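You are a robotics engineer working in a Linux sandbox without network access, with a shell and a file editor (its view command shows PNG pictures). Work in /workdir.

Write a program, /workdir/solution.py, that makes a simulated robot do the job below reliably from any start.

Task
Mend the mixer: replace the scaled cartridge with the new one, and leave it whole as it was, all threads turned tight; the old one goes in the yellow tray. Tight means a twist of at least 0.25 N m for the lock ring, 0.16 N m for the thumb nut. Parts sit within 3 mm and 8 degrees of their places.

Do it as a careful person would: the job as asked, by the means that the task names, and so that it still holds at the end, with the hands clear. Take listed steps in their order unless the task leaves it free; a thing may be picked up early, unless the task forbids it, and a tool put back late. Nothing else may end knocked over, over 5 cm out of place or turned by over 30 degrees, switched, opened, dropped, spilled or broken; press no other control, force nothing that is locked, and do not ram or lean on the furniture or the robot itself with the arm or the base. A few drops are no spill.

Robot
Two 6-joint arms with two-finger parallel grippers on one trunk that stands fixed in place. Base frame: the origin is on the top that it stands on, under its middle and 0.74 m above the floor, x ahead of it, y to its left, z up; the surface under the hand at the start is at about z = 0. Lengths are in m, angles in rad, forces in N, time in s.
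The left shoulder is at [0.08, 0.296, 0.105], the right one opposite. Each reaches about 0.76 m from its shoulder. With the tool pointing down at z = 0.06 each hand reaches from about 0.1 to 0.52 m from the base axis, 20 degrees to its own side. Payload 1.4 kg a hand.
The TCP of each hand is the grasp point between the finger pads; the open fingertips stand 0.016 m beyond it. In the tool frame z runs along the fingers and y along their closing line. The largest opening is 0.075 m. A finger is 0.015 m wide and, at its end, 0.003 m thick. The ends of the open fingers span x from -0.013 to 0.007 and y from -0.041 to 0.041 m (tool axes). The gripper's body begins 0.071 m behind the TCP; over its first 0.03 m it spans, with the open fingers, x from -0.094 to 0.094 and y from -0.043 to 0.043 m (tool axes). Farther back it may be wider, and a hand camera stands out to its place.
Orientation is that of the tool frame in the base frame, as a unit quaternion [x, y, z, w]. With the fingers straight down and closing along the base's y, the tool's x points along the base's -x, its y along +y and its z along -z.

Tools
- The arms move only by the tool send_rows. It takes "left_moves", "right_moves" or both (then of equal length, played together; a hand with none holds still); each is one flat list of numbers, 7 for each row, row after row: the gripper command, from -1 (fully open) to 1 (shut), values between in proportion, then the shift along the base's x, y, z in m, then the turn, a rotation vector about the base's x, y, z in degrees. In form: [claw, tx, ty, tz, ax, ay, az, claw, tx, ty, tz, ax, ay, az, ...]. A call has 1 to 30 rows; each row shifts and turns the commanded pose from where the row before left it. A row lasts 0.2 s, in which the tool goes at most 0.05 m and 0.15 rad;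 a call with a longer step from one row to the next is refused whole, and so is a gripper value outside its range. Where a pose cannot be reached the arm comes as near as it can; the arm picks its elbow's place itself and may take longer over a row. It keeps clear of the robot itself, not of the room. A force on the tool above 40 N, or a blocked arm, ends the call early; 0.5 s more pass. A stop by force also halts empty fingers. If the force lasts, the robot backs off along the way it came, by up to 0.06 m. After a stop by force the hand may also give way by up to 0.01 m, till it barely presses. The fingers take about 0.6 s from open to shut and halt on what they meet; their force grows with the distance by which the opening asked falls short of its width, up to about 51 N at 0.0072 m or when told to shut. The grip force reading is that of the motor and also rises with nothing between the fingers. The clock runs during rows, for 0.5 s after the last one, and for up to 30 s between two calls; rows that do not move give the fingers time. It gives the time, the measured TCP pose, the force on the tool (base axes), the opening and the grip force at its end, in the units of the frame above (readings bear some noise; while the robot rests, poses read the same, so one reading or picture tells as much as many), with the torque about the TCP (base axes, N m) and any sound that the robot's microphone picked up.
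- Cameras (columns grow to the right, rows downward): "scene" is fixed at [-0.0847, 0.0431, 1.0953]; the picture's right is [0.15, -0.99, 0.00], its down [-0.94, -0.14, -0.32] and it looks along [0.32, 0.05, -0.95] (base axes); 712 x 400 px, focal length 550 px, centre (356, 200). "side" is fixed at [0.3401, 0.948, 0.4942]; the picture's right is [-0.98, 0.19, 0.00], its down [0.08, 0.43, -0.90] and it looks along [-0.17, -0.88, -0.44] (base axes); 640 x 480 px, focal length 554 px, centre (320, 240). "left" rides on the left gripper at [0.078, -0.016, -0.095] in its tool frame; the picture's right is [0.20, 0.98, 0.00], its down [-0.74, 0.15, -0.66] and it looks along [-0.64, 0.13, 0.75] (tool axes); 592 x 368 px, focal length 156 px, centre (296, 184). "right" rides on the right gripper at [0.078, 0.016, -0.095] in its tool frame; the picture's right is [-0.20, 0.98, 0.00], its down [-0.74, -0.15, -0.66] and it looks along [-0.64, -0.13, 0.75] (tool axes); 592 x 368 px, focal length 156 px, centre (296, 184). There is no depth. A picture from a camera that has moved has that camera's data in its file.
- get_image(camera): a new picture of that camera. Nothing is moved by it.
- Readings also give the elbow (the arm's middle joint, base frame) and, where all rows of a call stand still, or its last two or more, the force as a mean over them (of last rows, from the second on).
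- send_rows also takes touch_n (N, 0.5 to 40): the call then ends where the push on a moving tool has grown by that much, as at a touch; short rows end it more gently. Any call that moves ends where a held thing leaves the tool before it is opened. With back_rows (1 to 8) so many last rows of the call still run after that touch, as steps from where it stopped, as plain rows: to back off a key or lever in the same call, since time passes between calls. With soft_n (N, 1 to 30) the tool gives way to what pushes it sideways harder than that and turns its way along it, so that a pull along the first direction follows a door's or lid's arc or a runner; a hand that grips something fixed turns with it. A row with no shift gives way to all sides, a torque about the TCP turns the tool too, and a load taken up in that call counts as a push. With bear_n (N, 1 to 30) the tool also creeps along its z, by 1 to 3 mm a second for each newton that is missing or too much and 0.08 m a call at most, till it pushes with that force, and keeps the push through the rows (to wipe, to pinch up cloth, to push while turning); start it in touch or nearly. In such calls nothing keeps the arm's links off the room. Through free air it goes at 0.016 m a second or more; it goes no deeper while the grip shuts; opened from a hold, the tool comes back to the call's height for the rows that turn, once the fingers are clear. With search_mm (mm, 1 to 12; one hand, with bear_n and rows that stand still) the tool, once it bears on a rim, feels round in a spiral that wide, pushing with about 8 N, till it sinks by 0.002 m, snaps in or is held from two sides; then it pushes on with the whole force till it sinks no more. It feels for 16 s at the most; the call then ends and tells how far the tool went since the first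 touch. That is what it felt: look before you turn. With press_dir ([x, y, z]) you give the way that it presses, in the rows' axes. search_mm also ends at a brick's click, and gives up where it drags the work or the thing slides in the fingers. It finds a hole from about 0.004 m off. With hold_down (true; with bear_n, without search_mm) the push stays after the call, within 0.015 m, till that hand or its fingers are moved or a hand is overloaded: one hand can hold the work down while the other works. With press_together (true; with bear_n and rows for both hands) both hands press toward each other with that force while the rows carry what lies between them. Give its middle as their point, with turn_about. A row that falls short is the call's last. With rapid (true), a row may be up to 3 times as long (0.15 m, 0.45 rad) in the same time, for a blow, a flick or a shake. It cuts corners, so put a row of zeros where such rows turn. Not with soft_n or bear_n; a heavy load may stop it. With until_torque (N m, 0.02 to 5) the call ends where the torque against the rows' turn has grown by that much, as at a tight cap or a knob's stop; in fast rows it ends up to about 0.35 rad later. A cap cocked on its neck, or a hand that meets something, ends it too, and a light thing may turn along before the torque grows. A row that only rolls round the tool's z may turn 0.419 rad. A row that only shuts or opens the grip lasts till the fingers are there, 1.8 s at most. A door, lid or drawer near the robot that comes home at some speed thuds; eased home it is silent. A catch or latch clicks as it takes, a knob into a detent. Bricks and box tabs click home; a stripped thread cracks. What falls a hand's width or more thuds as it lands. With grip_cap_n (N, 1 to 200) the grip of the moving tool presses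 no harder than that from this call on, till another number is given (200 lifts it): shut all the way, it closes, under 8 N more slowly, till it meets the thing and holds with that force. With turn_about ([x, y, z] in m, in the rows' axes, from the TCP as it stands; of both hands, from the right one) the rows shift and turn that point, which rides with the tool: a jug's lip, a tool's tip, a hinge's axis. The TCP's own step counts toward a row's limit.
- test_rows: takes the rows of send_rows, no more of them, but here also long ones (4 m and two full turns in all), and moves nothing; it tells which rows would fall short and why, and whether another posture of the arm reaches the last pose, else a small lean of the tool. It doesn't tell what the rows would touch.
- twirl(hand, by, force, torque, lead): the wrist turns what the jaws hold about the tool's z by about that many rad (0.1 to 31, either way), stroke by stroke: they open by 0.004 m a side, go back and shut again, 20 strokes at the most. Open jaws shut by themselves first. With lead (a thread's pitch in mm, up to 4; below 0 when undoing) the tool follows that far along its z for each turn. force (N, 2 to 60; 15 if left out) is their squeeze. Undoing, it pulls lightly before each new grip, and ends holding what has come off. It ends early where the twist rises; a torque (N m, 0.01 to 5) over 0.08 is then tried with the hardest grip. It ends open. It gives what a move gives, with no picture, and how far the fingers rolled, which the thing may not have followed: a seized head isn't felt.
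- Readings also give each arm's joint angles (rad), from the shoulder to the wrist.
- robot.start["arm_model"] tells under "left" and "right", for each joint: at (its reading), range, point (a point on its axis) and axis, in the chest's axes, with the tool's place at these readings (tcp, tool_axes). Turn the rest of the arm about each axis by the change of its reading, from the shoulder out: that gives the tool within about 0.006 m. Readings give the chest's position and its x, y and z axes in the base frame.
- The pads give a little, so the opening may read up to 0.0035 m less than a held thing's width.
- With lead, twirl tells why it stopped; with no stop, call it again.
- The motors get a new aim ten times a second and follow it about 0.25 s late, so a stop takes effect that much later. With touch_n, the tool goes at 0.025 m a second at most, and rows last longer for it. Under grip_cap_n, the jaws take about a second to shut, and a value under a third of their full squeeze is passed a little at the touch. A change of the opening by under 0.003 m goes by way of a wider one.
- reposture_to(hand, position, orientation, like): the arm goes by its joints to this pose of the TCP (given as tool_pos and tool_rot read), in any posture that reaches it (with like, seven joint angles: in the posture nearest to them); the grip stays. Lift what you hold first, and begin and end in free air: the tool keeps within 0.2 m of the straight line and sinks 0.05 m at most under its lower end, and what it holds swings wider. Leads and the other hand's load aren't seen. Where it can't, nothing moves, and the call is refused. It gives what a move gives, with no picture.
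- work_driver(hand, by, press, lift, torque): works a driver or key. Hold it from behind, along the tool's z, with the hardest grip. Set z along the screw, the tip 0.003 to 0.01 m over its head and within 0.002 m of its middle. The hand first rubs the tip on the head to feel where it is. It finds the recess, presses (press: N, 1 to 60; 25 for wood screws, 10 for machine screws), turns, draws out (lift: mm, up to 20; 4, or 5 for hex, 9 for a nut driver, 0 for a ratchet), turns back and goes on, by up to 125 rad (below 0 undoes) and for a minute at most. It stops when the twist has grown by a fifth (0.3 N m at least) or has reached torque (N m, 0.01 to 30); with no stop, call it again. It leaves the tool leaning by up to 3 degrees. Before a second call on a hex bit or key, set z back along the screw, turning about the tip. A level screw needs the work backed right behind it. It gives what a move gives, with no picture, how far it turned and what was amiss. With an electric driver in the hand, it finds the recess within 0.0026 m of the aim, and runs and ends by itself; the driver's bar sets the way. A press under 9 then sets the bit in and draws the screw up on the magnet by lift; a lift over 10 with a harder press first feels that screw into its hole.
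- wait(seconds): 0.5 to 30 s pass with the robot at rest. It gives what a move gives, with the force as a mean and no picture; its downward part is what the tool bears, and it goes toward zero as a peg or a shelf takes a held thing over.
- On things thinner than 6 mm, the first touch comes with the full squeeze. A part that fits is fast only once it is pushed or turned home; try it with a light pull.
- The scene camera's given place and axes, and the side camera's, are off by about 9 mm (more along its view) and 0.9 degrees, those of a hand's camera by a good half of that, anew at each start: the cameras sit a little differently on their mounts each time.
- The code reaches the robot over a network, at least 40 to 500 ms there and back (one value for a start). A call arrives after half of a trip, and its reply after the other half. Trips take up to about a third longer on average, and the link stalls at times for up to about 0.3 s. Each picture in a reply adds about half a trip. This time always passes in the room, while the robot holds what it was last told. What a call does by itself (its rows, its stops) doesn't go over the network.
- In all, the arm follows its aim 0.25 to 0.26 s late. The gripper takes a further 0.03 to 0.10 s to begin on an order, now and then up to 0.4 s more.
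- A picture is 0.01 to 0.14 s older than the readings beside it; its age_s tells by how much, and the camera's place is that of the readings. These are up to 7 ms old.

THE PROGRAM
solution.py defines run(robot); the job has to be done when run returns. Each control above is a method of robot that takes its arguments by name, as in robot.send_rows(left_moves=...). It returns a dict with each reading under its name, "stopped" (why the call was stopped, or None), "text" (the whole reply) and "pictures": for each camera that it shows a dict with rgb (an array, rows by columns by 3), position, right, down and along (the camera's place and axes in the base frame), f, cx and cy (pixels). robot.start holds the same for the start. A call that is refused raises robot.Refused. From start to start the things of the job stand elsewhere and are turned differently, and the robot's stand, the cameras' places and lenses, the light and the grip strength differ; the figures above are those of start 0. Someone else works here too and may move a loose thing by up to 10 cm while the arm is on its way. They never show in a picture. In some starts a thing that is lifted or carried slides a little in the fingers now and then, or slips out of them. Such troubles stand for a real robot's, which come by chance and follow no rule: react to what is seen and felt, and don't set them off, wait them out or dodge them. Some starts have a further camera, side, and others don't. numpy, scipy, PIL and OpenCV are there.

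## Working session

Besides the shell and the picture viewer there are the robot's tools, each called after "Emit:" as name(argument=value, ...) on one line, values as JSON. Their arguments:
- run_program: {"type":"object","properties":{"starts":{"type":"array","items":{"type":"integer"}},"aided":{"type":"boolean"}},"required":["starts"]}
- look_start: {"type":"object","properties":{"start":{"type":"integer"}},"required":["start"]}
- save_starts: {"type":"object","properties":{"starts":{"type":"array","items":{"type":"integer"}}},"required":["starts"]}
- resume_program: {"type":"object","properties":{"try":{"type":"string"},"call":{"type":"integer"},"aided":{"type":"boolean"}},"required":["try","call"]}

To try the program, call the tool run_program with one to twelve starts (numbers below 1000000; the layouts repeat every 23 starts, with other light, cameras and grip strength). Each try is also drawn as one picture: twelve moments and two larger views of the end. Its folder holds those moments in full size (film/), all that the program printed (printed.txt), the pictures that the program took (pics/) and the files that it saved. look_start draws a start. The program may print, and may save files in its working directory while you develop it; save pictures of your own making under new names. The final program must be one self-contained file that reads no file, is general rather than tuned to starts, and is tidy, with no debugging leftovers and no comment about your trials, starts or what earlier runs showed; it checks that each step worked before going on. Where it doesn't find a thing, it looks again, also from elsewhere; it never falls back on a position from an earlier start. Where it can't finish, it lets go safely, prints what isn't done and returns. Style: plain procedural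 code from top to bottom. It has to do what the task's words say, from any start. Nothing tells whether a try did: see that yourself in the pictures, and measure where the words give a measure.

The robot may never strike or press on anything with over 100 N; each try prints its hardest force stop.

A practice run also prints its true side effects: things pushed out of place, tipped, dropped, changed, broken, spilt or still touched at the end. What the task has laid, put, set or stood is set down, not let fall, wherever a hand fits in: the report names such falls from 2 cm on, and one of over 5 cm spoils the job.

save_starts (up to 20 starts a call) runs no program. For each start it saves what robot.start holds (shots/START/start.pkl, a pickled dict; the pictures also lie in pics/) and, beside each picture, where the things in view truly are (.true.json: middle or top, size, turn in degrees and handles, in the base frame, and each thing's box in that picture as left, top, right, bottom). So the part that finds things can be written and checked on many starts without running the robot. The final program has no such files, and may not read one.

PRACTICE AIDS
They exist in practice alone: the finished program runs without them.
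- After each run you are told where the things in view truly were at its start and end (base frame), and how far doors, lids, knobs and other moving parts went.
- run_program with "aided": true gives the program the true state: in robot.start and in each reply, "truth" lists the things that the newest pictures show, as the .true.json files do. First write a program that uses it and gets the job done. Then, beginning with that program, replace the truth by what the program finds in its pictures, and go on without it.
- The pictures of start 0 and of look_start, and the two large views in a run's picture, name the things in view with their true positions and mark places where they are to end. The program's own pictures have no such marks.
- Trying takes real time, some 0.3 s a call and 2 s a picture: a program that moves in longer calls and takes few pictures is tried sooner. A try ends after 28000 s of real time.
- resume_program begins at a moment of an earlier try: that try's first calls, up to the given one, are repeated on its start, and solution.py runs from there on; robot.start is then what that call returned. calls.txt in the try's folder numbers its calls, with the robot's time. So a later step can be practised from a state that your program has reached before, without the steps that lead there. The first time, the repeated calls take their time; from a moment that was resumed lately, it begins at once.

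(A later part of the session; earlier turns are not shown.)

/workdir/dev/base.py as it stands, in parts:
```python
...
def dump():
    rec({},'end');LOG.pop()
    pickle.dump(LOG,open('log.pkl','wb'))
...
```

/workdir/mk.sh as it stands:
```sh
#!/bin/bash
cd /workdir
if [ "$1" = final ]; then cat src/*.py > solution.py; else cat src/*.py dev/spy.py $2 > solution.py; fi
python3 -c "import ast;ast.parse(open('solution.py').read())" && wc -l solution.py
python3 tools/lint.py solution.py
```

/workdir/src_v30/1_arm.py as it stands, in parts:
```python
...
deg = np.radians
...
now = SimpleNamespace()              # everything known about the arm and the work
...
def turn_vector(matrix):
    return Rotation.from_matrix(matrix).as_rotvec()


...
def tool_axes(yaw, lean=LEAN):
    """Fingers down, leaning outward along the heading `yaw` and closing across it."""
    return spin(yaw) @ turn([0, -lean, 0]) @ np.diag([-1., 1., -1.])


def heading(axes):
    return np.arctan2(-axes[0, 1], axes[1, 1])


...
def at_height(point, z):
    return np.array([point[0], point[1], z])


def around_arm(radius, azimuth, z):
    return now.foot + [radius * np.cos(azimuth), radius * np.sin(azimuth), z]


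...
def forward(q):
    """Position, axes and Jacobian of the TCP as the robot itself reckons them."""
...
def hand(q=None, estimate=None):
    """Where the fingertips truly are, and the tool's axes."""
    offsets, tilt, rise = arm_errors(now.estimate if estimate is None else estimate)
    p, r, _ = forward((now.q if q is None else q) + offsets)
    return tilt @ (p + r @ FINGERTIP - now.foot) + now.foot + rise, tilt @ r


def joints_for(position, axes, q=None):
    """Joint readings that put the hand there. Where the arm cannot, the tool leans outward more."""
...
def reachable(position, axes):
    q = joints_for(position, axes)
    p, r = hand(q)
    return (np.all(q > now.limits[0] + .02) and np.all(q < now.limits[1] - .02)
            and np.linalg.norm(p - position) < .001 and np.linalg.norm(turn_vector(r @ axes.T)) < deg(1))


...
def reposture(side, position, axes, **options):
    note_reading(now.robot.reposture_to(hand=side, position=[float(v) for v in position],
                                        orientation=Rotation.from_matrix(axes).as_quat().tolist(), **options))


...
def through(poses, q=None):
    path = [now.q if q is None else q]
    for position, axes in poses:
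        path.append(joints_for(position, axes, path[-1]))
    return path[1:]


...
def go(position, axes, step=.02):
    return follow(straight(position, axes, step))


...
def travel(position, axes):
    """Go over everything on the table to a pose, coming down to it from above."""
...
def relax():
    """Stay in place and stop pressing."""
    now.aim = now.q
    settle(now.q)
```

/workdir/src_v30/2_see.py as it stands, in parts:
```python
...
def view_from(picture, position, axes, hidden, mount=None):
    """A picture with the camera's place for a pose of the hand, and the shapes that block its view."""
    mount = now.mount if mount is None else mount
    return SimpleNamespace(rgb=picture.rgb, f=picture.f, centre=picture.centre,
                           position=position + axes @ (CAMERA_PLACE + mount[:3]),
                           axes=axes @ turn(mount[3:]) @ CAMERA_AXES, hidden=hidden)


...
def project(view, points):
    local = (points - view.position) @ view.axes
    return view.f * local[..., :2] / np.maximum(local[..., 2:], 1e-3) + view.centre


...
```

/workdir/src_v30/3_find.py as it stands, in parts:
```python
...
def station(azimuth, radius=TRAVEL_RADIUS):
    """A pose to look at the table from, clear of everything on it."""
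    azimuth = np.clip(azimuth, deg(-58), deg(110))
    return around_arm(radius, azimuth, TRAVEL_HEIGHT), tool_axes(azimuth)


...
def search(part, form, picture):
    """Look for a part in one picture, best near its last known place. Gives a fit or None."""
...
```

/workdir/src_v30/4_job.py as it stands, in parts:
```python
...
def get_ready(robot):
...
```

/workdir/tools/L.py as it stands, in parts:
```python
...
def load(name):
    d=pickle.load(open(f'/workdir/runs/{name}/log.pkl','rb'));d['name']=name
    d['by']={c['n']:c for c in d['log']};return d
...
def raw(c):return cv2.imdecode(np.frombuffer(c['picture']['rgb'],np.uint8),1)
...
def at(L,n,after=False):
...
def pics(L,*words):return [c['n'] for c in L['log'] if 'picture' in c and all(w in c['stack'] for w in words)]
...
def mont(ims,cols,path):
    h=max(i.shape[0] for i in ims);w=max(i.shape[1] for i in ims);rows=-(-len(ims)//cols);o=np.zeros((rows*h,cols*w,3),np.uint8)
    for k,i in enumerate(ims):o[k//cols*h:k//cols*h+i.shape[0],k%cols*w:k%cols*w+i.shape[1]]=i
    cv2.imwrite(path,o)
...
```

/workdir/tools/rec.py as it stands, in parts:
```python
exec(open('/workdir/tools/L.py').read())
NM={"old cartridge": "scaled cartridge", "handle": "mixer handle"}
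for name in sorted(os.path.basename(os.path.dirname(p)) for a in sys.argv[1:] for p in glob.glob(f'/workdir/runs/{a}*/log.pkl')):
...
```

View /workdir/runs/031_start101/film.png

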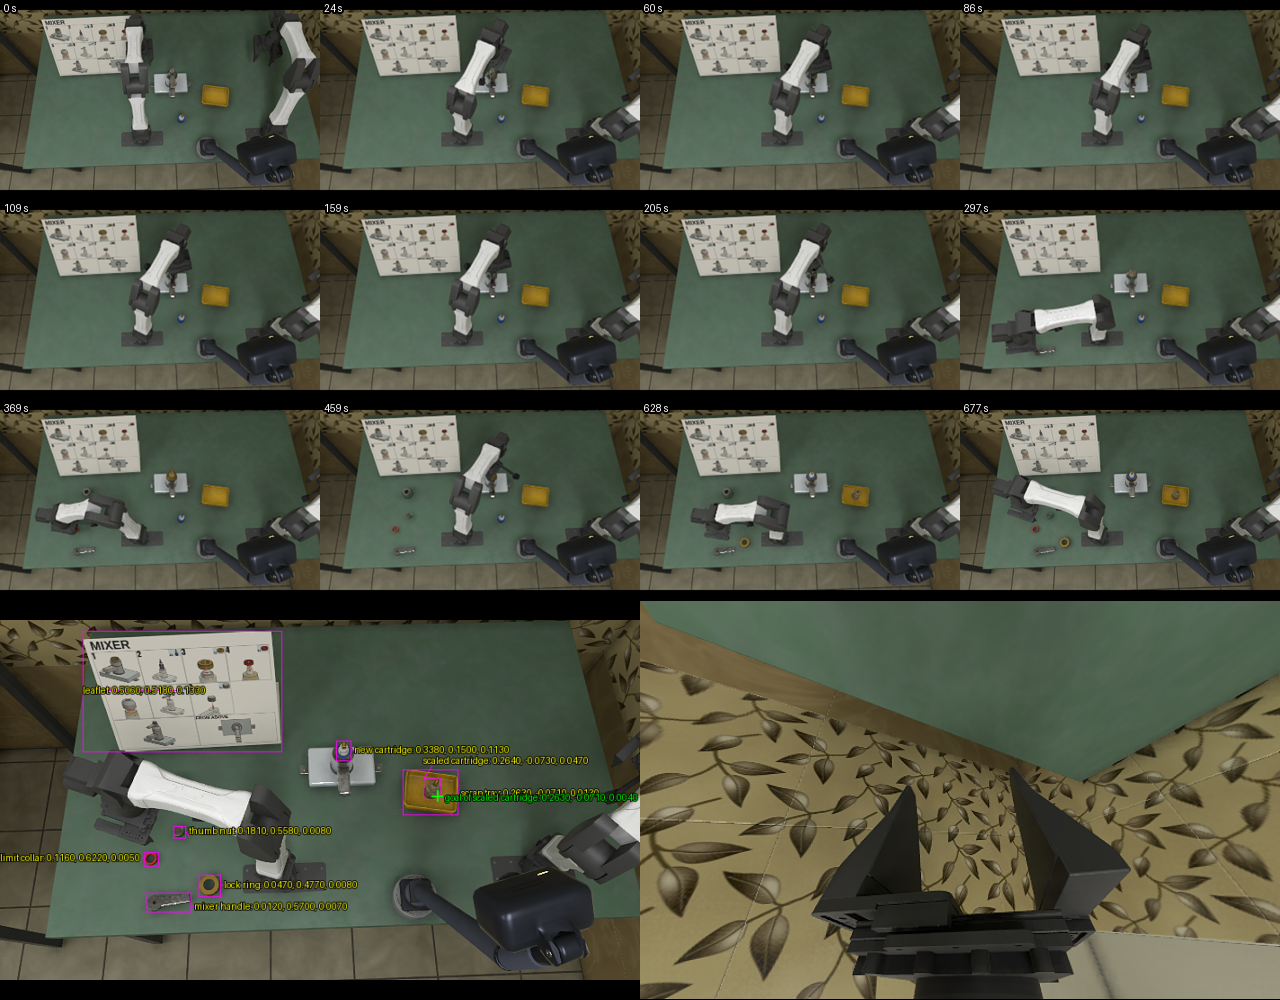

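View /workdir/runs/031_start707/film.png

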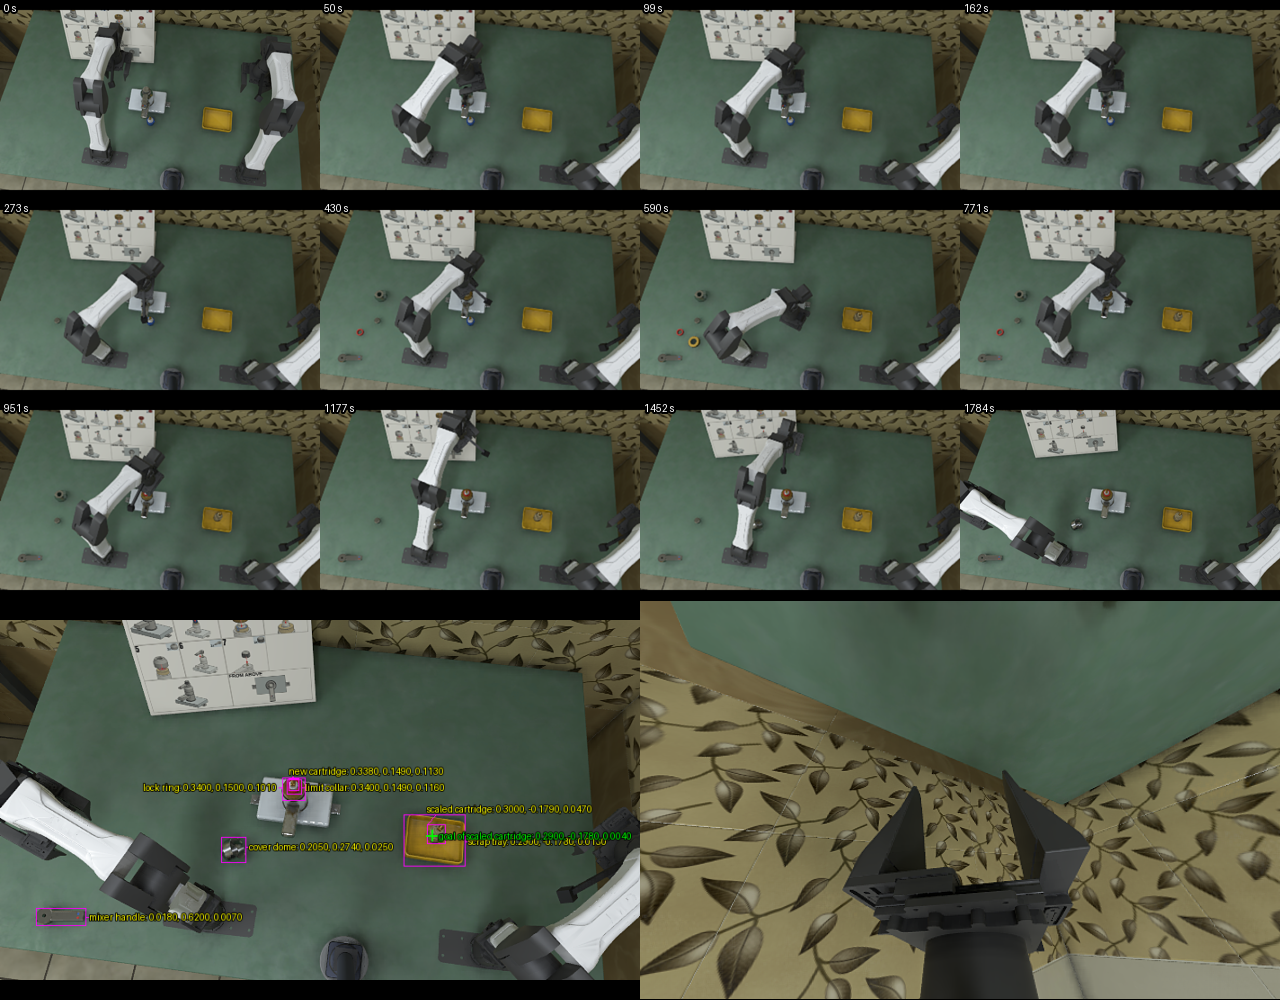

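```bash
cd /workdir && python3 - <<'E'
exec(open('tools/L.py').read())
L=load('030_start5');at(L,400,True)
print(now.limits, now.home, now.foot, now.joint_points)
for z in (.01,.03,.06,.1,.14,.19):
    print('z',z)
    for lean in (-45,-35,-24,-12,0,13,21,29,37,45,55):
        ok=[r for r in np.arange(.06,.7,.01) if reachable(around_arm(r,deg(40),z),tool_axes(deg(40),deg(lean)))]
        print('   ',lean,(round(min(ok),2),round(max(ok),2)) if ok else None,end='')
    print()
for r in (.12,.15,.177,.2):
  for z in (.01,.06,.19):
    q=joints_for(around_arm(r,deg(95),z),tool_axes(deg(95)));print(r,z,q)
E
ls runs/031_start707/pics | grep png | tr '\n' ' ' | tail -c 1500; cat runs/031_start707/pics/$(ls runs/031_start707/pics | grep json | tail -1)
```

```text
[[-2.5831 -1.5359  0.0349 -1.5359  0.0349 -2.0595]
 [ 3.0194  2.0595  3.0543  1.5359  3.1067  2.0595]] [0.0091 0.432  1.3729 1.3415 1.56   0.015 ] [0.0602 0.2998 0.    ] [[0.0602 0.2998 0.0641]
 [0.0802 0.2996 0.105 ]
 [0.1907 0.2986 0.3448]
 [0.4429 0.2963 0.3464]
 [0.4821 0.296  0.2722]
 [0.4424 0.2959 0.2371]]
z 0.01
    -45 (np.float64(0.06), np.float64(0.22))    -35 (np.float64(0.06), np.float64(0.27))    -24 (np.float64(0.06), np.float64(0.33))    -12 (np.float64(0.06), np.float64(0.4))    0 (np.float64(0.06), np.float64(0.45))    13 (np.float64(0.06), np.float64(0.51))    21 (np.float64(0.06), np.float64(0.55))    29 (np.float64(0.06), np.float64(0.58))    37 (np.float64(0.09), np.float64(0.62))    45 (np.float64(0.14), np.float64(0.66))    55 (np.float64(0.18), np.float64(0.69))
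z 0.03
    -45 (np.float64(0.06), np.float64(0.2))    -35 (np.float64(0.06), np.float64(0.25))    -24 (np.float64(0.06), np.float64(0.32))    -12 (np.float64(0.06), np.float64(0.39))    0 (np.float64(0.06), np.float64(0.44))    13 (np.float64(0.06), np.float64(0.5))    21 (np.float64(0.06), np.float64(0.54))    29 (np.float64(0.06), np.float64(0.58))    37 (np.float64(0.08), np.float64(0.61))    45 (np.float64(0.12), np.float64(0.65))    55 (np.float64(0.17), np.float64(0.69))
z 0.06
    -45 (np.float64(0.06), np.float64(0.15))    -35 (np.float64(0.06), np.float64(0.21))    -24 (np.float64(0.06), np.float64(0.28))    -12 (np.float64(0.06), np.float64(0.36))    0 (np.float64(0.06), np.float64(0.43))    13 (np.float64(0.06), np.float64(0.49))    21 (np.float64(0.06), np.float64(0.53))    29 (np.float64(0.06), np.float64(0.56))    37 (np.float64(0.06), np.float64(0.6))    45 (np.float64(0.1), np.float64(0.64))    55 (np.float64(0.16), np.float64(0.69))
z 0.1
    -45 None    -35 None    -24 (np.float64(0.06), np.float64(0.21))    -12 (np.float64(0.06), np.float64(0.32))    0 (np.float64(0.06), np.float64(0.4))    13 (np.float64(0.06), np.float64(0.47))    21 (np.float64(0.06), np.float64(0.51))    29 (np.float64(0.06), np.float64(0.55))    37 (np.float64(0.06), np.float64(0.59))    45 (np.float64(0.06), np.float64(0.63))    55 (np.float64(0.12), np.float64(0.67))
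z 0.14
    -45 None    -35 None    -24 None    -12 (np.float64(0.15), np.float64(0.21))    0 (np.float64(0.08), np.float64(0.36))    13 (np.float64(0.06), np.float64(0.44))    21 (np.float64(0.06), np.float64(0.48))    29 (np.float64(0.06), np.float64(0.52))    37 (np.float64(0.06), np.float64(0.56))    45 (np.float64(0.06), np.float64(0.6))    55 (np.float64(0.08), np.float64(0.65))
z 0.19
    -45 None    -35 None    -24 None    -12 None    0 None    13 (np.float64(0.12), np.float64(0.39))    21 (np.float64(0.09), np.float64(0.44))    29 (np.float64(0.07), np.float64(0.48))    37 (np.float64(0.06), np.float64(0.53))    45 (np.float64(0.06), np.float64(0.57))    55 (np.float64(0.06), np.float64(0.63))
0.12 0.01 [-1.629  -0.6703  2.6293  0.83    1.5598 -0.0044]
0.12 0.06 [-1.6223 -0.6822  2.4346  1.0367  1.5613  0.0021]
0.12 0.19 [-1.6049 -0.541   1.8409  1.486   1.5652  0.0191]
0.15 0.01 [-1.6345 -0.5129  2.5648  0.7369  1.5586 -0.0097]
0.15 0.06 [-1.629  -0.5451  2.3795  0.9545  1.5598 -0.0044]
0.15 0.19 [-1.6151 -0.437   1.7938  1.4326  1.5629  0.0092]
0.177 0.01 [-1.6378 -0.3822  2.495   0.676   1.5579 -0.013 ]
0.177 0.06 [-1.6332 -0.4263  2.3183  0.8969  1.5589 -0.0085]
0.177 0.19 [-1.6213 -0.3441  1.7411  1.3922  1.5615  0.0032]
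0.2 0.01 [-1.6399 -0.2786  2.4279  0.6394  1.5574 -0.0151]
0.2 0.06 [-1.6358 -0.3289  2.2582  0.8595  1.5583 -0.0111]
0.2 0.19 [-1.6252 -0.2634  1.6874  1.3651  1.5606 -0.0007]
.png 501_left.png 514_left.png 517_left.png 519_left.png 521_left.png 523_left.png 529_left.png 534_left.png 536_left.png 538_left.png 540_left.png 556_left.png 559_left.png 561_left.png 563_left.png 565_left.png 573_left.png 583_left.png 586_left.png 589_left.png 592_left.png 594_left.png 596_left.png 601_left.png 604_left.png 607_left.png 609_left.png 611_left.png 617_left.png 620_left.png 623_left.png 625_left.png 627_left.png 633_left.png 637_left.png 640_left.png 642_left.png 644_left.png 646_left.png 654_left.png 657_left.png 659_left.png 661_left.png 667_left.png 670_left.png 672_left.png 674_left.png 679_left.png 682_left.png 685_left.png 687_left.png 689_left.png 691_left.png 698_left.png 701_left.png 703_left.png 705_left.png 707_left.png 713_left.png 716_left.png 719_left.png 721_left.png 730_left.png 733_left.png 738_left.png 741_left.png 747_left.png 750_left.png 752_left.png 758_left.png 762_left.png 765_left.png 767_left.png 777_left.png 785_left.png 788_left.png 793_left.png 796_left.png 799_left.png 805_left.png 808_left.png 810_left.png 816_left.png 819_left.png 821_left.png 829_left.png 832_left.png 838_left.png 841_left.png 847_left.png 850_left.png 852_left.png 858_left.png 861_left.png 863_left.png 871_left.png 875_left.png 880_left.png 883_left.png 885_left.png 891_left.png 894_left.png 896_left.png 902_left.png 905_left.png 913_left.png 917_left.png 922_left.png 925_left.png 927_left.png 933_left.png 936_left.png 942_left.png 945_left.png 947_left.png {"position": [0.4745, 0.1782, 0.0908], "right": [0.0036, 0.9894, -0.1454], "down": [0.2088, 0.1414, 0.9677], "along": [0.978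, -0.0338, -0.2061], "f": 156.0, "cx": 296.0, "cy": 184.0, "age_s": 0.018}
```

```bash
cd /workdir && python3 - <<'E'
import cv2,glob,json,numpy as np,os
def M(run,sel,out,cols=4):
    ims=[]
    for f in sel:
        im=cv2.imread(f);j=json.load(open(f[:-3]+'json'));cv2.putText(im,os.path.basename(f)[:3]+' '+str(np.round(j['position'],2)),(4,16),0,.55,(255,255,255),1);ims.append(cv2.resize(im,None,fx=.8,fy=.8,interpolation=cv2.INTER_AREA))
    while len(ims)%cols:ims.append(ims[0]*0)
    cv2.imwrite(out,np.vstack([np.hstack(ims[i:i+cols]) for i in range(0,len(ims),cols)]))
f=sorted(glob.glob('runs/031_start101/pics/*left.png'));print([os.path.basename(x)[:3] for x in f])
M('101',f[-28:-16]+f[-4:],'v/a.png')
f=sorted(glob.glob('runs/031_start707/pics/*left.png'));k=[i for i,x in enumerate(f) if '556_' in x][0]
M('707',f[k:k+16],'v/b.png')
E
```

```text
['000', '009', '011', '015', '019', '023', '026', '030', '034', '038', '043', '047', '054', '060', '067', '074', '081', '087', '094', '102', '111', '119', '127', '135', '143', '152', '166', '167', '170', '172', '180', '193', '195', '197', '205', '219', '221', '228', '242', '245', '251', '257', '262', '268', '276', '283', '293', '305', '309', '311', '318', '329', '333', '335', '337', '339', '342', '347', '350', '353', '369', '372', '375', '377', '379', '389', '396']
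```

View /workdir/v/a.png

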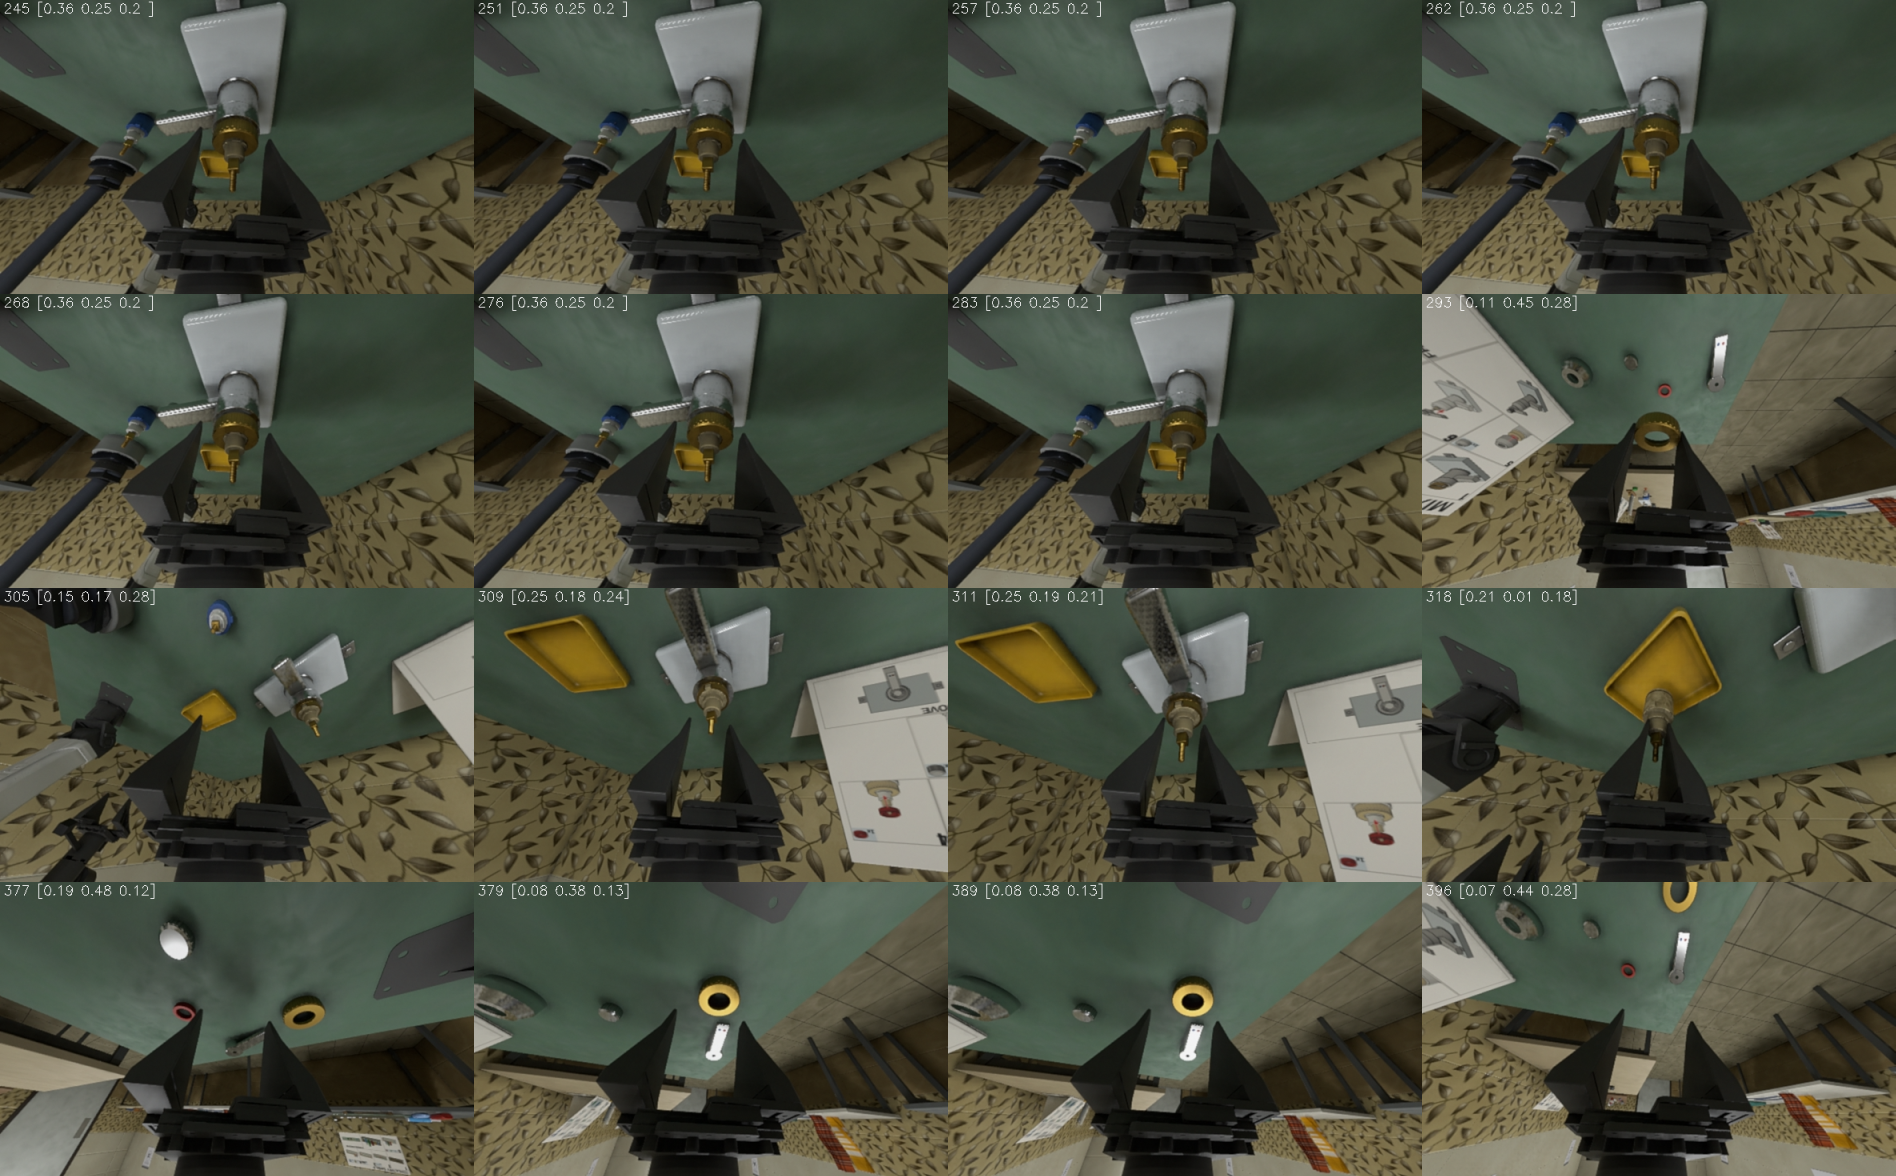

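View /workdir/v/b.png

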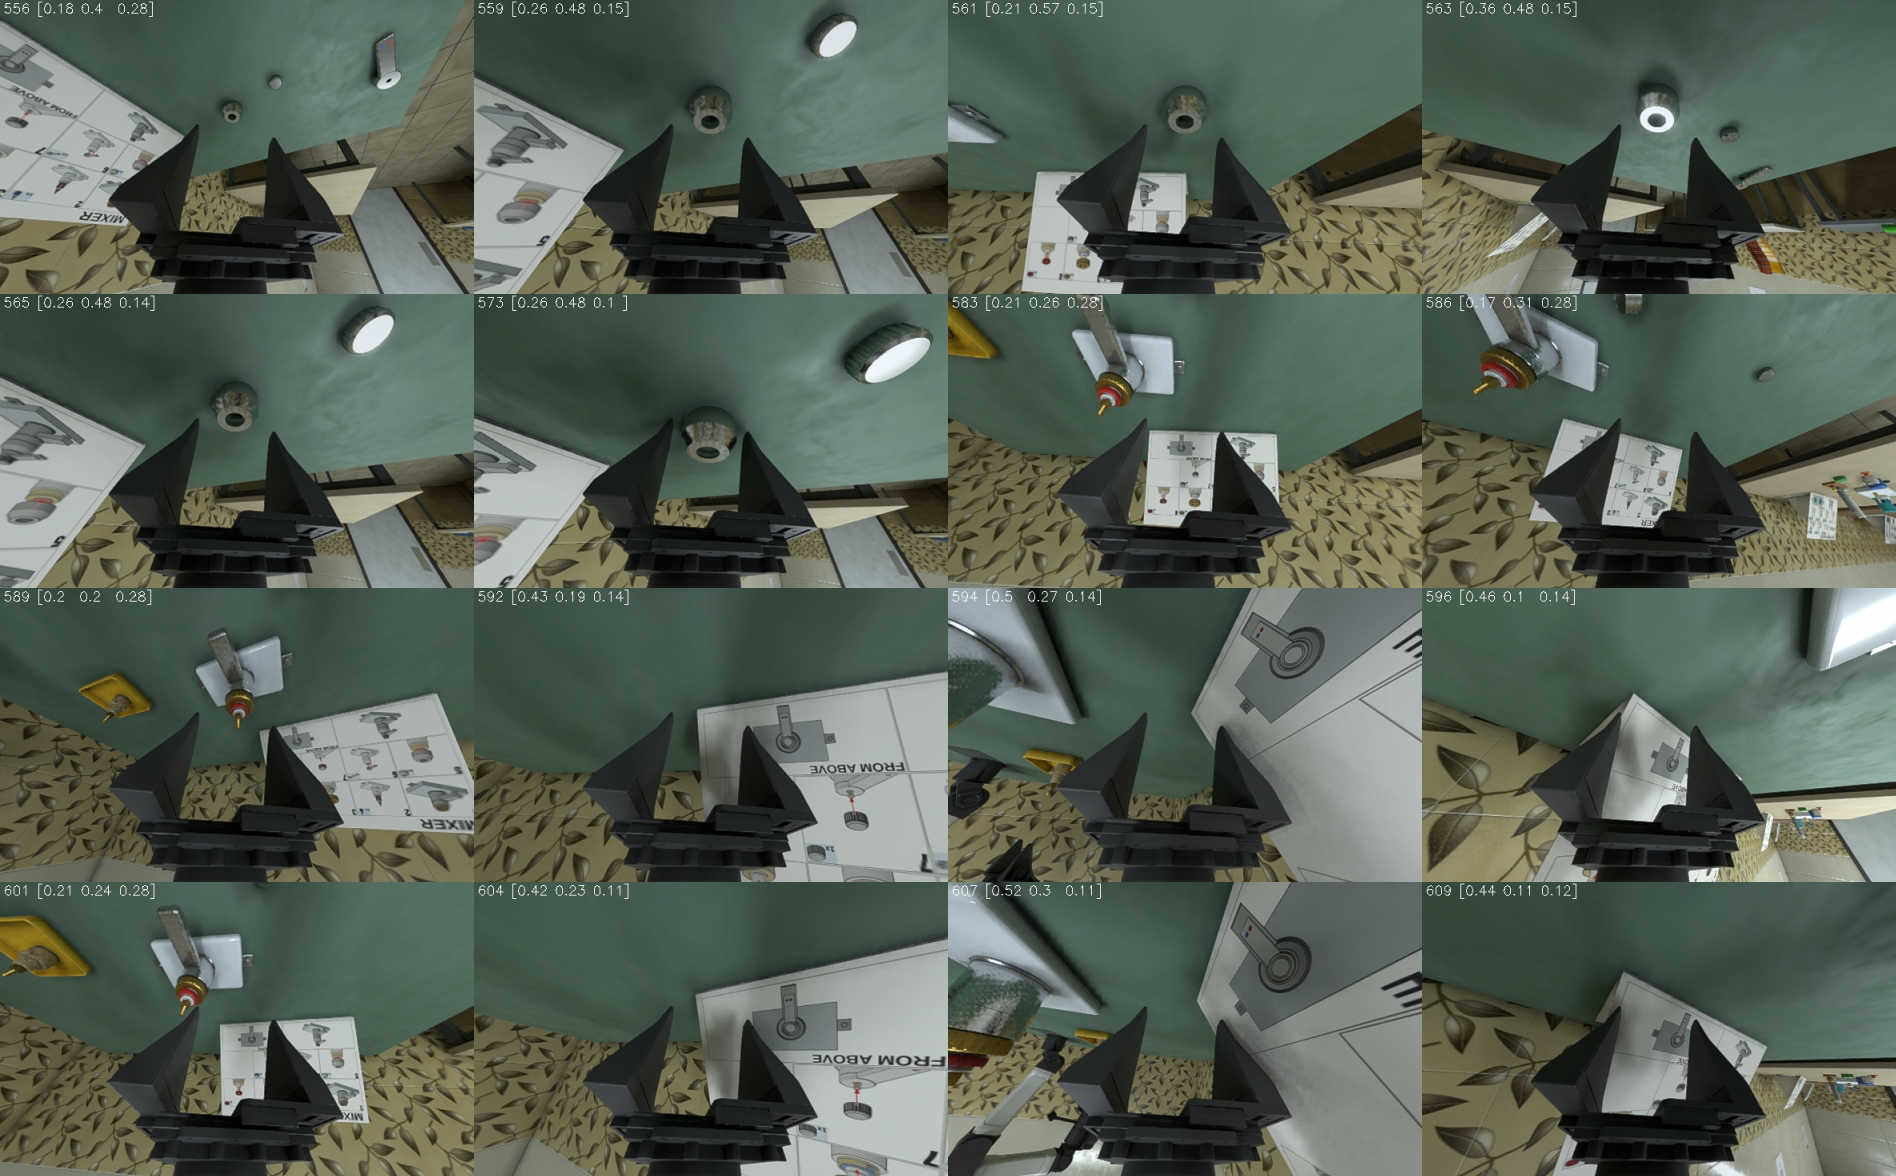

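```bash
cd /workdir
cat > dev/x4.py <<'E'


# ---- experiment: where does the arm keep clear of itself
def _poses_rows(qs):
    rows, aim = [], now.aim
    for q in qs:
        (p0, r0, _), (p1, r1, _) = forward(aim), forward(q)
        rows.append([now.claw, *(p1 - p0), *np.degrees(turn_vector(r1 @ r0.T))]); aim = q
    return rows
def _run(robot):
    get_ready(robot)
    p, r = hand()
    go(at_height(p, .2), tool_axes(heading(r), deg(20)), .012)
    relax()
    reposture("right", [.2, -.44, .22], tool_axes(deg(-45), deg(20)))
    out = []
    for az in (70, -20):
        travel(*station(deg(az)))
        for z in (.015, .06, .19):
            for lean in (-35, -13, 0, 13, 25, 37):
                for roll in (0, 30, 60, 90, -60, -90):
                    if az < 0 and (roll in (30, -90) or lean in (-35, 25, 0)): continue
                    if z > .1 and lean < 13: continue
                    rs = np.arange(.26, .075, -.01)
                    qs = through((around_arm(r, deg(az), z), tool_axes(deg(az + roll), deg(lean))) for r in rs)
                    try: t = robot.test_rows(left_moves=np.ravel(_poses_rows(qs)).tolist())["text"]
                    except robot.Refused as e: t = "REFUSED " + str(e)
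                    out.append((az, z, lean, roll, qs, t))
    pickle.dump(out, open("near.pkl", "wb"))
    print(out[20][-1])
E
./mk.sh dev dev/x4.py
```

```text
1663 solution.py
undefined: [] unused: []
call unused locals {'cam'}
```

Emit:
run_program(starts=[101], aided=true)

```text
start 101: the program ran to its end; ended at 56 s after 129 calls; force stops 0; side effects: none; picture: runs/032_start101/film.png
truly, at the start (base frame, m): new cartridge middle [0.15, 0.11, 0.043], turned 139.0 degrees; mixer handle middle [0.308, 0.15, 0.136], turned -90.0 degrees; cover dome middle [0.34, 0.15, 0.109], turned -90.0 degrees; thumb nut middle [0.34, 0.15, 0.154], turned -90.0 degrees; yellow tray top [0.263, -0.071, 0.004], turned -100.0 degrees; leaflet middle [0.506, 0.518, 0.133], turned -88.0 degrees; scrap tray middle [0.263, -0.071, 0.013], turned -100.0 degrees
truly, at the end (base frame, m): new cartridge middle [0.15, 0.11, 0.043], turned 139.0 degrees; mixer handle middle [0.308, 0.15, 0.136], turned -90.0 degrees; cover dome middle [0.34, 0.15, 0.109], turned -90.0 degrees; thumb nut middle [0.34, 0.15, 0.154], turned -90.0 degrees; yellow tray top [0.263, -0.071, 0.004], turned -100.0 degrees; scrap tray middle [0.263, -0.071, 0.013], turned -100.0 degrees; leaflet middle [0.506, 0.518, 0.133], turned -88.0 degrees
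left hand would fall short: row 12, 13, 14, 15, 16, 17, 18, 19 (row 12: the arm would meet the robot's body; short by 0.013 m and 0.0 rad; no clear posture reaches the last pose from here)
```

```bash
cd /workdir && python3 - <<'E'
import pickle,re,numpy as np
o=pickle.load(open('runs/032_start101/near.pkl','rb'))
rs=np.arange(.26,.075,-.01);T={}
for az,z,lean,roll,qs,t in o:
    m=re.search(r'short: row ([\d, ]+) \(row \d+: ([^;]+);',t)
    if m:
        rows=[int(x) for x in m.group(1).split(',')];s='%.2f%s%s'%(rs[rows[0]-1],'B' if 'body' in m.group(2) else '?', '' if rows==list(range(rows[0],20)) else '-%.2f'%rs[rows[-1]-1])
    else:s='ok' if 'REF' not in t else 'ref'
    T.setdefault((az,z,lean),[]).append('%4d:%-12s'%(roll,s))
for k,v in T.items():print(str(k).ljust(18),*v)
print({re.sub(r'[\d.,]+','',t)[:140] for *_,t in o})
E
```

```text
(70, 0.015, -35)      0:0.10B          30:0.13B          60:0.14B          90:0.16B         -60:0.11B         -90:0.14B       
(70, 0.015, -13)      0:0.12B          30:0.13B          60:0.15B          90:0.16B         -60:0.12B         -90:0.15B       
(70, 0.015, 0)        0:0.15B          30:0.13B          60:0.15B          90:0.15B         -60:0.12B         -90:0.15B       
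(70, 0.015, 13)       0:0.19B          30:0.14B          60:0.15B          90:0.15B         -60:0.14B         -90:0.15B       
(70, 0.015, 25)       0:0.21B          30:0.15B          60:0.16B          90:0.15B         -60:0.15B         -90:0.16B       
(70, 0.015, 37)       0:0.24B          30:0.16B          60:0.16B          90:0.17?         -60:0.16B         -90:0.16B       
(70, 0.06, -35)       0:ok             30:ok             60:0.09B          90:0.11B         -60:0.09B         -90:0.11B       
(70, 0.06, -13)       0:0.09B          30:0.08B          60:0.10B          90:0.12B         -60:0.10B         -90:0.11B       
(70, 0.06, 0)         0:0.12B          30:0.09B          60:0.11B          90:0.12B         -60:0.11B         -90:0.12B       
(70, 0.06, 13)        0:0.16B          30:0.09B          60:0.12B          90:0.12B         -60:0.12B         -90:0.12B       
(70, 0.06, 25)        0:0.20B          30:0.10B          60:0.13B          90:0.12B         -60:0.13B         -90:0.12B       
(70, 0.06, 37)        0:0.22B          30:0.13B          60:0.13B          90:0.17?         -60:0.14B         -90:0.14?       
(70, 0.19, 13)        0:0.09?          30:ok             60:0.11?-0.08     90:0.12?-0.08    -60:0.10?         -90:0.11?       
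(70, 0.19, 25)        0:0.09?          30:0.12?          60:0.15?          90:0.18?         -60:0.14?         -90:0.16?       
(70, 0.19, 37)        0:0.09?          30:0.14?          60:0.18?          90:0.25?         -60:0.17?         -90:0.23?       
(-20, 0.015, -13)     0:0.12B          60:0.10B          90:0.12B         -60:0.10B       
(-20, 0.015, 13)      0:0.19B          60:0.13B          90:0.13B         -60:0.13B       
(-20, 0.015, 37)      0:0.21B          60:0.14B          90:0.15?         -60:0.14B       
(-20, 0.06, -13)      0:0.09B          60:0.10B          90:0.11B         -60:0.10B       
(-20, 0.06, 13)       0:0.16B          60:0.12B          90:0.12B         -60:0.12B       
(-20, 0.06, 37)       0:0.22B          60:0.13B          90:0.15?         -60:0.14B       
(-20, 0.19, 13)       0:ok             60:0.09?          90:0.11?         -60:ok          
(-20, 0.19, 37)       0:0.08?          60:0.17?          90:0.23?         -60:0.18?       
{'left hand would fall short: row         (row : joint  at its end ( is at the shoulder); short by  m and  rad; no clear posture reaches the l', "left hand would fall short: row  (row : the arm would meet the robot's body; short by  m and  rad; no clear posture reaches the last pose fr", "left hand would fall short: row       (row : the arm would meet the robot's body; short by  m and  rad; no clear posture reaches the last po", 'left hand would fall short: row           (row : joint  at its end ( is at the shoulder); short by  m and  rad; no clear posture reaches the', "left hand would fall short: row              (row : the arm would meet the robot's body; short by  m and  rad; no clear posture reaches the ", 'left hand would fall short: row   (row : joint  at its end ( is at the shoulder); short by  m and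  rad; no clear posture reaches the last po', "left hand would fall short: row         (row : the arm would meet the robot's body; short by  m and  rad; no clear posture reaches the last ", 'left hand would fall short: row    (row : joint  at its end ( is at the shoulder); short by  m and  rad; no clear posture reaches the last p', 'left hand would fall short: row      (row : joint  at its end ( is at the shoulder); short by  m and  rad; another posture of the arm reache', "left hand would fall short: row      (row : the arm would meet the robot's body; short by  m and  rad; no clear posture reaches the last pos", 'left hand would fall short: row                 (row : joint  at its end ( is at the shoulder); short by  m and  rad; no clear posture reach', 'left hand would fall short: row            (row : joint   at its end ( is at the shoulder); short by  m and  rad; no clear posture reaches t', "left hand would fall short: row               (row : the arm would meet the robot's body; short by  m and  rad; no clear posture reaches the", "left hand would fall short: row                (row : the arm would meet the robot's body; short by  m and  rad; no clear posture reaches th", 'left hand would fall short: row        (row : joint  at its end ( is at the shoulder); short by  m and  rad; another posture of the arm reac', 'left hand would fall short: row                   (row : joint  at its end ( is at the shoulder); short by  m and  rad; no clear posture rea', "left hand would fall short: row     (row : the arm would meet the robot's body; short by  m and  rad; no clear posture reaches the last pose", 'left hand would fall short: row         (row : joint  at its end ( is at the shoulder); short by  m and  rad; another posture of the arm rea', 'left hand would fall short: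 row  (row : joint  at its end ( is at the shoulder); short by  m and  rad; no clear posture reaches the last pos', "left hand would fall short: row        (row : the arm would meet the robot's body; short by  m and  rad; no clear posture reaches the last p", "left hand would fall short: row   (row : the arm would meet the robot's body; short by  m and  rad; no clear posture reaches the last pose f", 'every row is in reach', 'left hand would fall short: row        (row : joint  at its end ( is at the shoulder); short by  m and  rad; no clear posture reaches the la', 'left hand would fall short: row     (row : joint  at its end ( is at the shoulder); short by  m and  rad; no clear posture reaches the last ', "left hand would fall short: row                  (row : the arm would meet the robot's body; short by  m and  rad; no clear posture reaches ", "left hand would fall short: row             (row : the arm would meet the robot's body; short by  m and  rad; no clear posture reaches the l", 'left hand would fall short: row            (row : joint  at its end ( is at the shoulder); short by  m and  rad; no clear posture reaches th', 'left hand would fall short: row          (row : joint  at its end ( is at the shoulder); short by  m and  rad; no clear posture reaches the ', "left hand would fall short: row          (row : the arm would meet the robot's body; short by  m and  rad; no clear posture reaches the last", "left hand would fall short: row    (row : the arm would meet the robot's body; short by  m and  rad; no clear posture reaches the last pose "}
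```

```bash
cd /workdir
cat tools/poses27.py; cat tools/rec.py; python3 - <<'E'
exec(open('/workdir/tools/L.py').read())
# which things were moved while not handled
for p in sorted(glob.glob('/workdir/runs/0[23][0-9]_*/log.pkl')):
    name=p.split('/')[-2]
    if name[:3] not in('025','028','030'):continue
    L=load(name);last={t['name']:(t,0) for t in L['start'].get('truth',[])};heldat={}
    for c in L['log']:
        st=c['before'][0];h=st.get('held')
        if h:heldat[(h['part'] if isinstance(h,dict) else h.part.name)]=c['n']
        for t in c.get('truth',[]):
            nm={'scaled cartridge':'old cartridge','mixer handle':'handle'}.get(t['name'],t['name'])
            if 'centre' not in t:continue
            if t['name'] in last:
                o,n=last[t['name']];d=np.subtract(t['centre'],o['centre'])
                if np.hypot(*d[:2])>.02 and heldat.get(nm,-9)<n-3 and nm!='yellow tray':print(name,n,c['n'],nm,o['centre'],t['centre'],o['yaw'],t['yaw'],t['tilt'],c['stack'][2:6])
            last[t['name']]=(t,c['n'])
E
```

```text
# list of (run, [4 picture numbers], part name, truth) for the pose shots in run 027
import re
def poses27(starts=(0,1,3,8,12,13)):
    NM={"old cartridge": "scaled cartridge", "handle": "mixer handle"}
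    for s in starts:
        name=f'027_start{s}';L=load(name);ps=pics(L)
        for l in open(f'/workdir/runs/{name}/trace.txt'):
            m=re.match(r'\s*(\d+)\s+POSE ([a-z ]+) \[',l)
            if m:
                n=int(m[1]);g=[p for p in ps if p<=n][-4:];k=NM.get(m[2],m[2])
                yield L,g,[p for p in PARTS if p.name==m[2]][0],truth(L,n)[k]
exec(open('/workdir/tools/L.py').read())
NM={"old cartridge": "scaled cartridge", "handle": "mixer handle"}
for name in sorted(os.path.basename(os.path.dirname(p)) for a in sys.argv[1:] for p in glob.glob(f'/workdir/runs/{a}*/log.pkl')):
    L=load(name);log=L['log'];m=np.round([t for t in L['start']['truth'] if t['name']=='cover dome'][0]['centre'],2)*[1,1,0]
    for i,c in enumerate(log[:-1]):
        if 'recover' in log[i+1]['stack'] and 'recover' not in c['stack'] and c['before'][0]['held']:
            pn=c['before'][0]['held']['part'];k=NM.get(pn,pn);at(L,c['n'],True)
            ts=[(d['n'],t) for d in log[i:i+40] for t in d.get('truth',[]) if t['name']==k]
            j=i+1
            while j<len(log)-1 and 'recover' in log[j]['stack']:j+=1
            t=ts[0][1] if ts else None;u=ts[min(4,len(ts)-1)][1] if ts else None
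            print(name[4:],c['n'],pn,'/'.join(c['stack'][3:-2])[-40:],'hand-mixer',((hand()[0]-mixer()[0])*1000).round().astype(int).tolist(),'lands',u and ((u['centre']-m)*1000).round().astype(int).tolist(),u and u['tilt'],'abs',u and u['centre'],'recover calls',j-i)
025_start7 314 315 lock ring [0.194, 0.61, 0.008] [0.209, 0.662, 0.008] -47.0 -46.0 0 ['mend', 'put_on', 'pick_up', 'inspect']
025_start7 315 316 lock ring [0.209, 0.662, 0.008] [0.215, 0.684, 0.008] -46.0 -46.0 0 ['mend', 'put_on', 'pick_up', 'inspect']
028_start11 328 329 lock ring [0.236, 0.616, 0.008] [0.314, 0.619, 0.008] -47.0 -56.0 0 ['persist', 'persist', 'put_on', 'fetch']
030_start17 460 461 limit collar [0.128, 0.595, 0.005] [0.16, 0.529, 0.005] 18.0 17.0 0 ['persist', 'persist', 'put_on', 'fetch']
030_start19 326 327 lock ring [0.095, 0.533, 0.008] [0.031, 0.505, 0.008] -34.0 -38.0 0 ['persist', 'persist', 'put_on', 'fetch']
030_start19 327 328 lock ring [0.031, 0.505, 0.008] [0.008, 0.496, 0.008] -38.0 -38.0 0 ['persist', 'persist', 'put_on', 'fetch']
030_start7 519 520 cover dome [0.327, 0.545, 0.017] [0.304, 0.483, 0.017] -24.0 -25.0 0 ['persist', 'persist', 'put_on', 'fetch']
030_start7 520 521 cover dome [0.304, 0.483, 0.017] [0.295, 0.457, 0.017] -25.0 -25.0 0 ['persist', 'persist', 'put_on', 'fetch']
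```

```bash
cd /workdir && cat > tools/gal.py <<'E'
"""gallery of crops of a part in non-upright poses: gal.py name tiltmin tiltmax runs..."""
exec(open('/workdir/tools/L.py').read())
name,lo,hi=sys.argv[1],float(sys.argv[2]),float(sys.argv[3]);ims=[]
for run in sorted(os.path.basename(os.path.dirname(p)) for a in sys.argv[4:] for p in glob.glob(f'/workdir/runs/{a}*/log.pkl')):
    L=load(run);seen={}
    for n in pics(L):
        c=L['by'][n];t=[t for t in c.get('truth',[]) if t['name']==name]
        if not t or not lo<=t[0]['tilt']<=hi or t[0]['centre'][2]>.05:continue
        t=t[0];pic=at(L,n);v=view_from(pic,*hand(),[]);d=np.linalg.norm(v.position-t['centre'])
        px=project(v,np.array(t['centre']));key=tuple(t['centre']);
        if d>.36 or not(20<px[0]<570 and 15<px[1]<200):continue
        seen[key]=seen.get(key,0)+1
        if seen[key]>4:continue
        s=int(156*float(os.environ.get('S',.045))/((t['centre']-v.position)@v.axes[:,2]));im=cv2.getRectSubPix(raw(c)[...,::-1].copy(),(2*s,2*s),tuple(map(float,px)))
        im=cv2.resize(im,(190,190),interpolation=cv2.INTER_CUBIC);cv2.putText(im,f"{run[:3]}/{run[9:]} {n} t{t['tilt']} d{d:.2f}",(2,12),0,.4,(255,255,255),1);ims.append(im)
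print(len(ims));mont(ims[:70],10,'/workdir/v/a.png')
E
python3 tools/gal.py "cover dome" 30 180 027 029
```

```text
141
```

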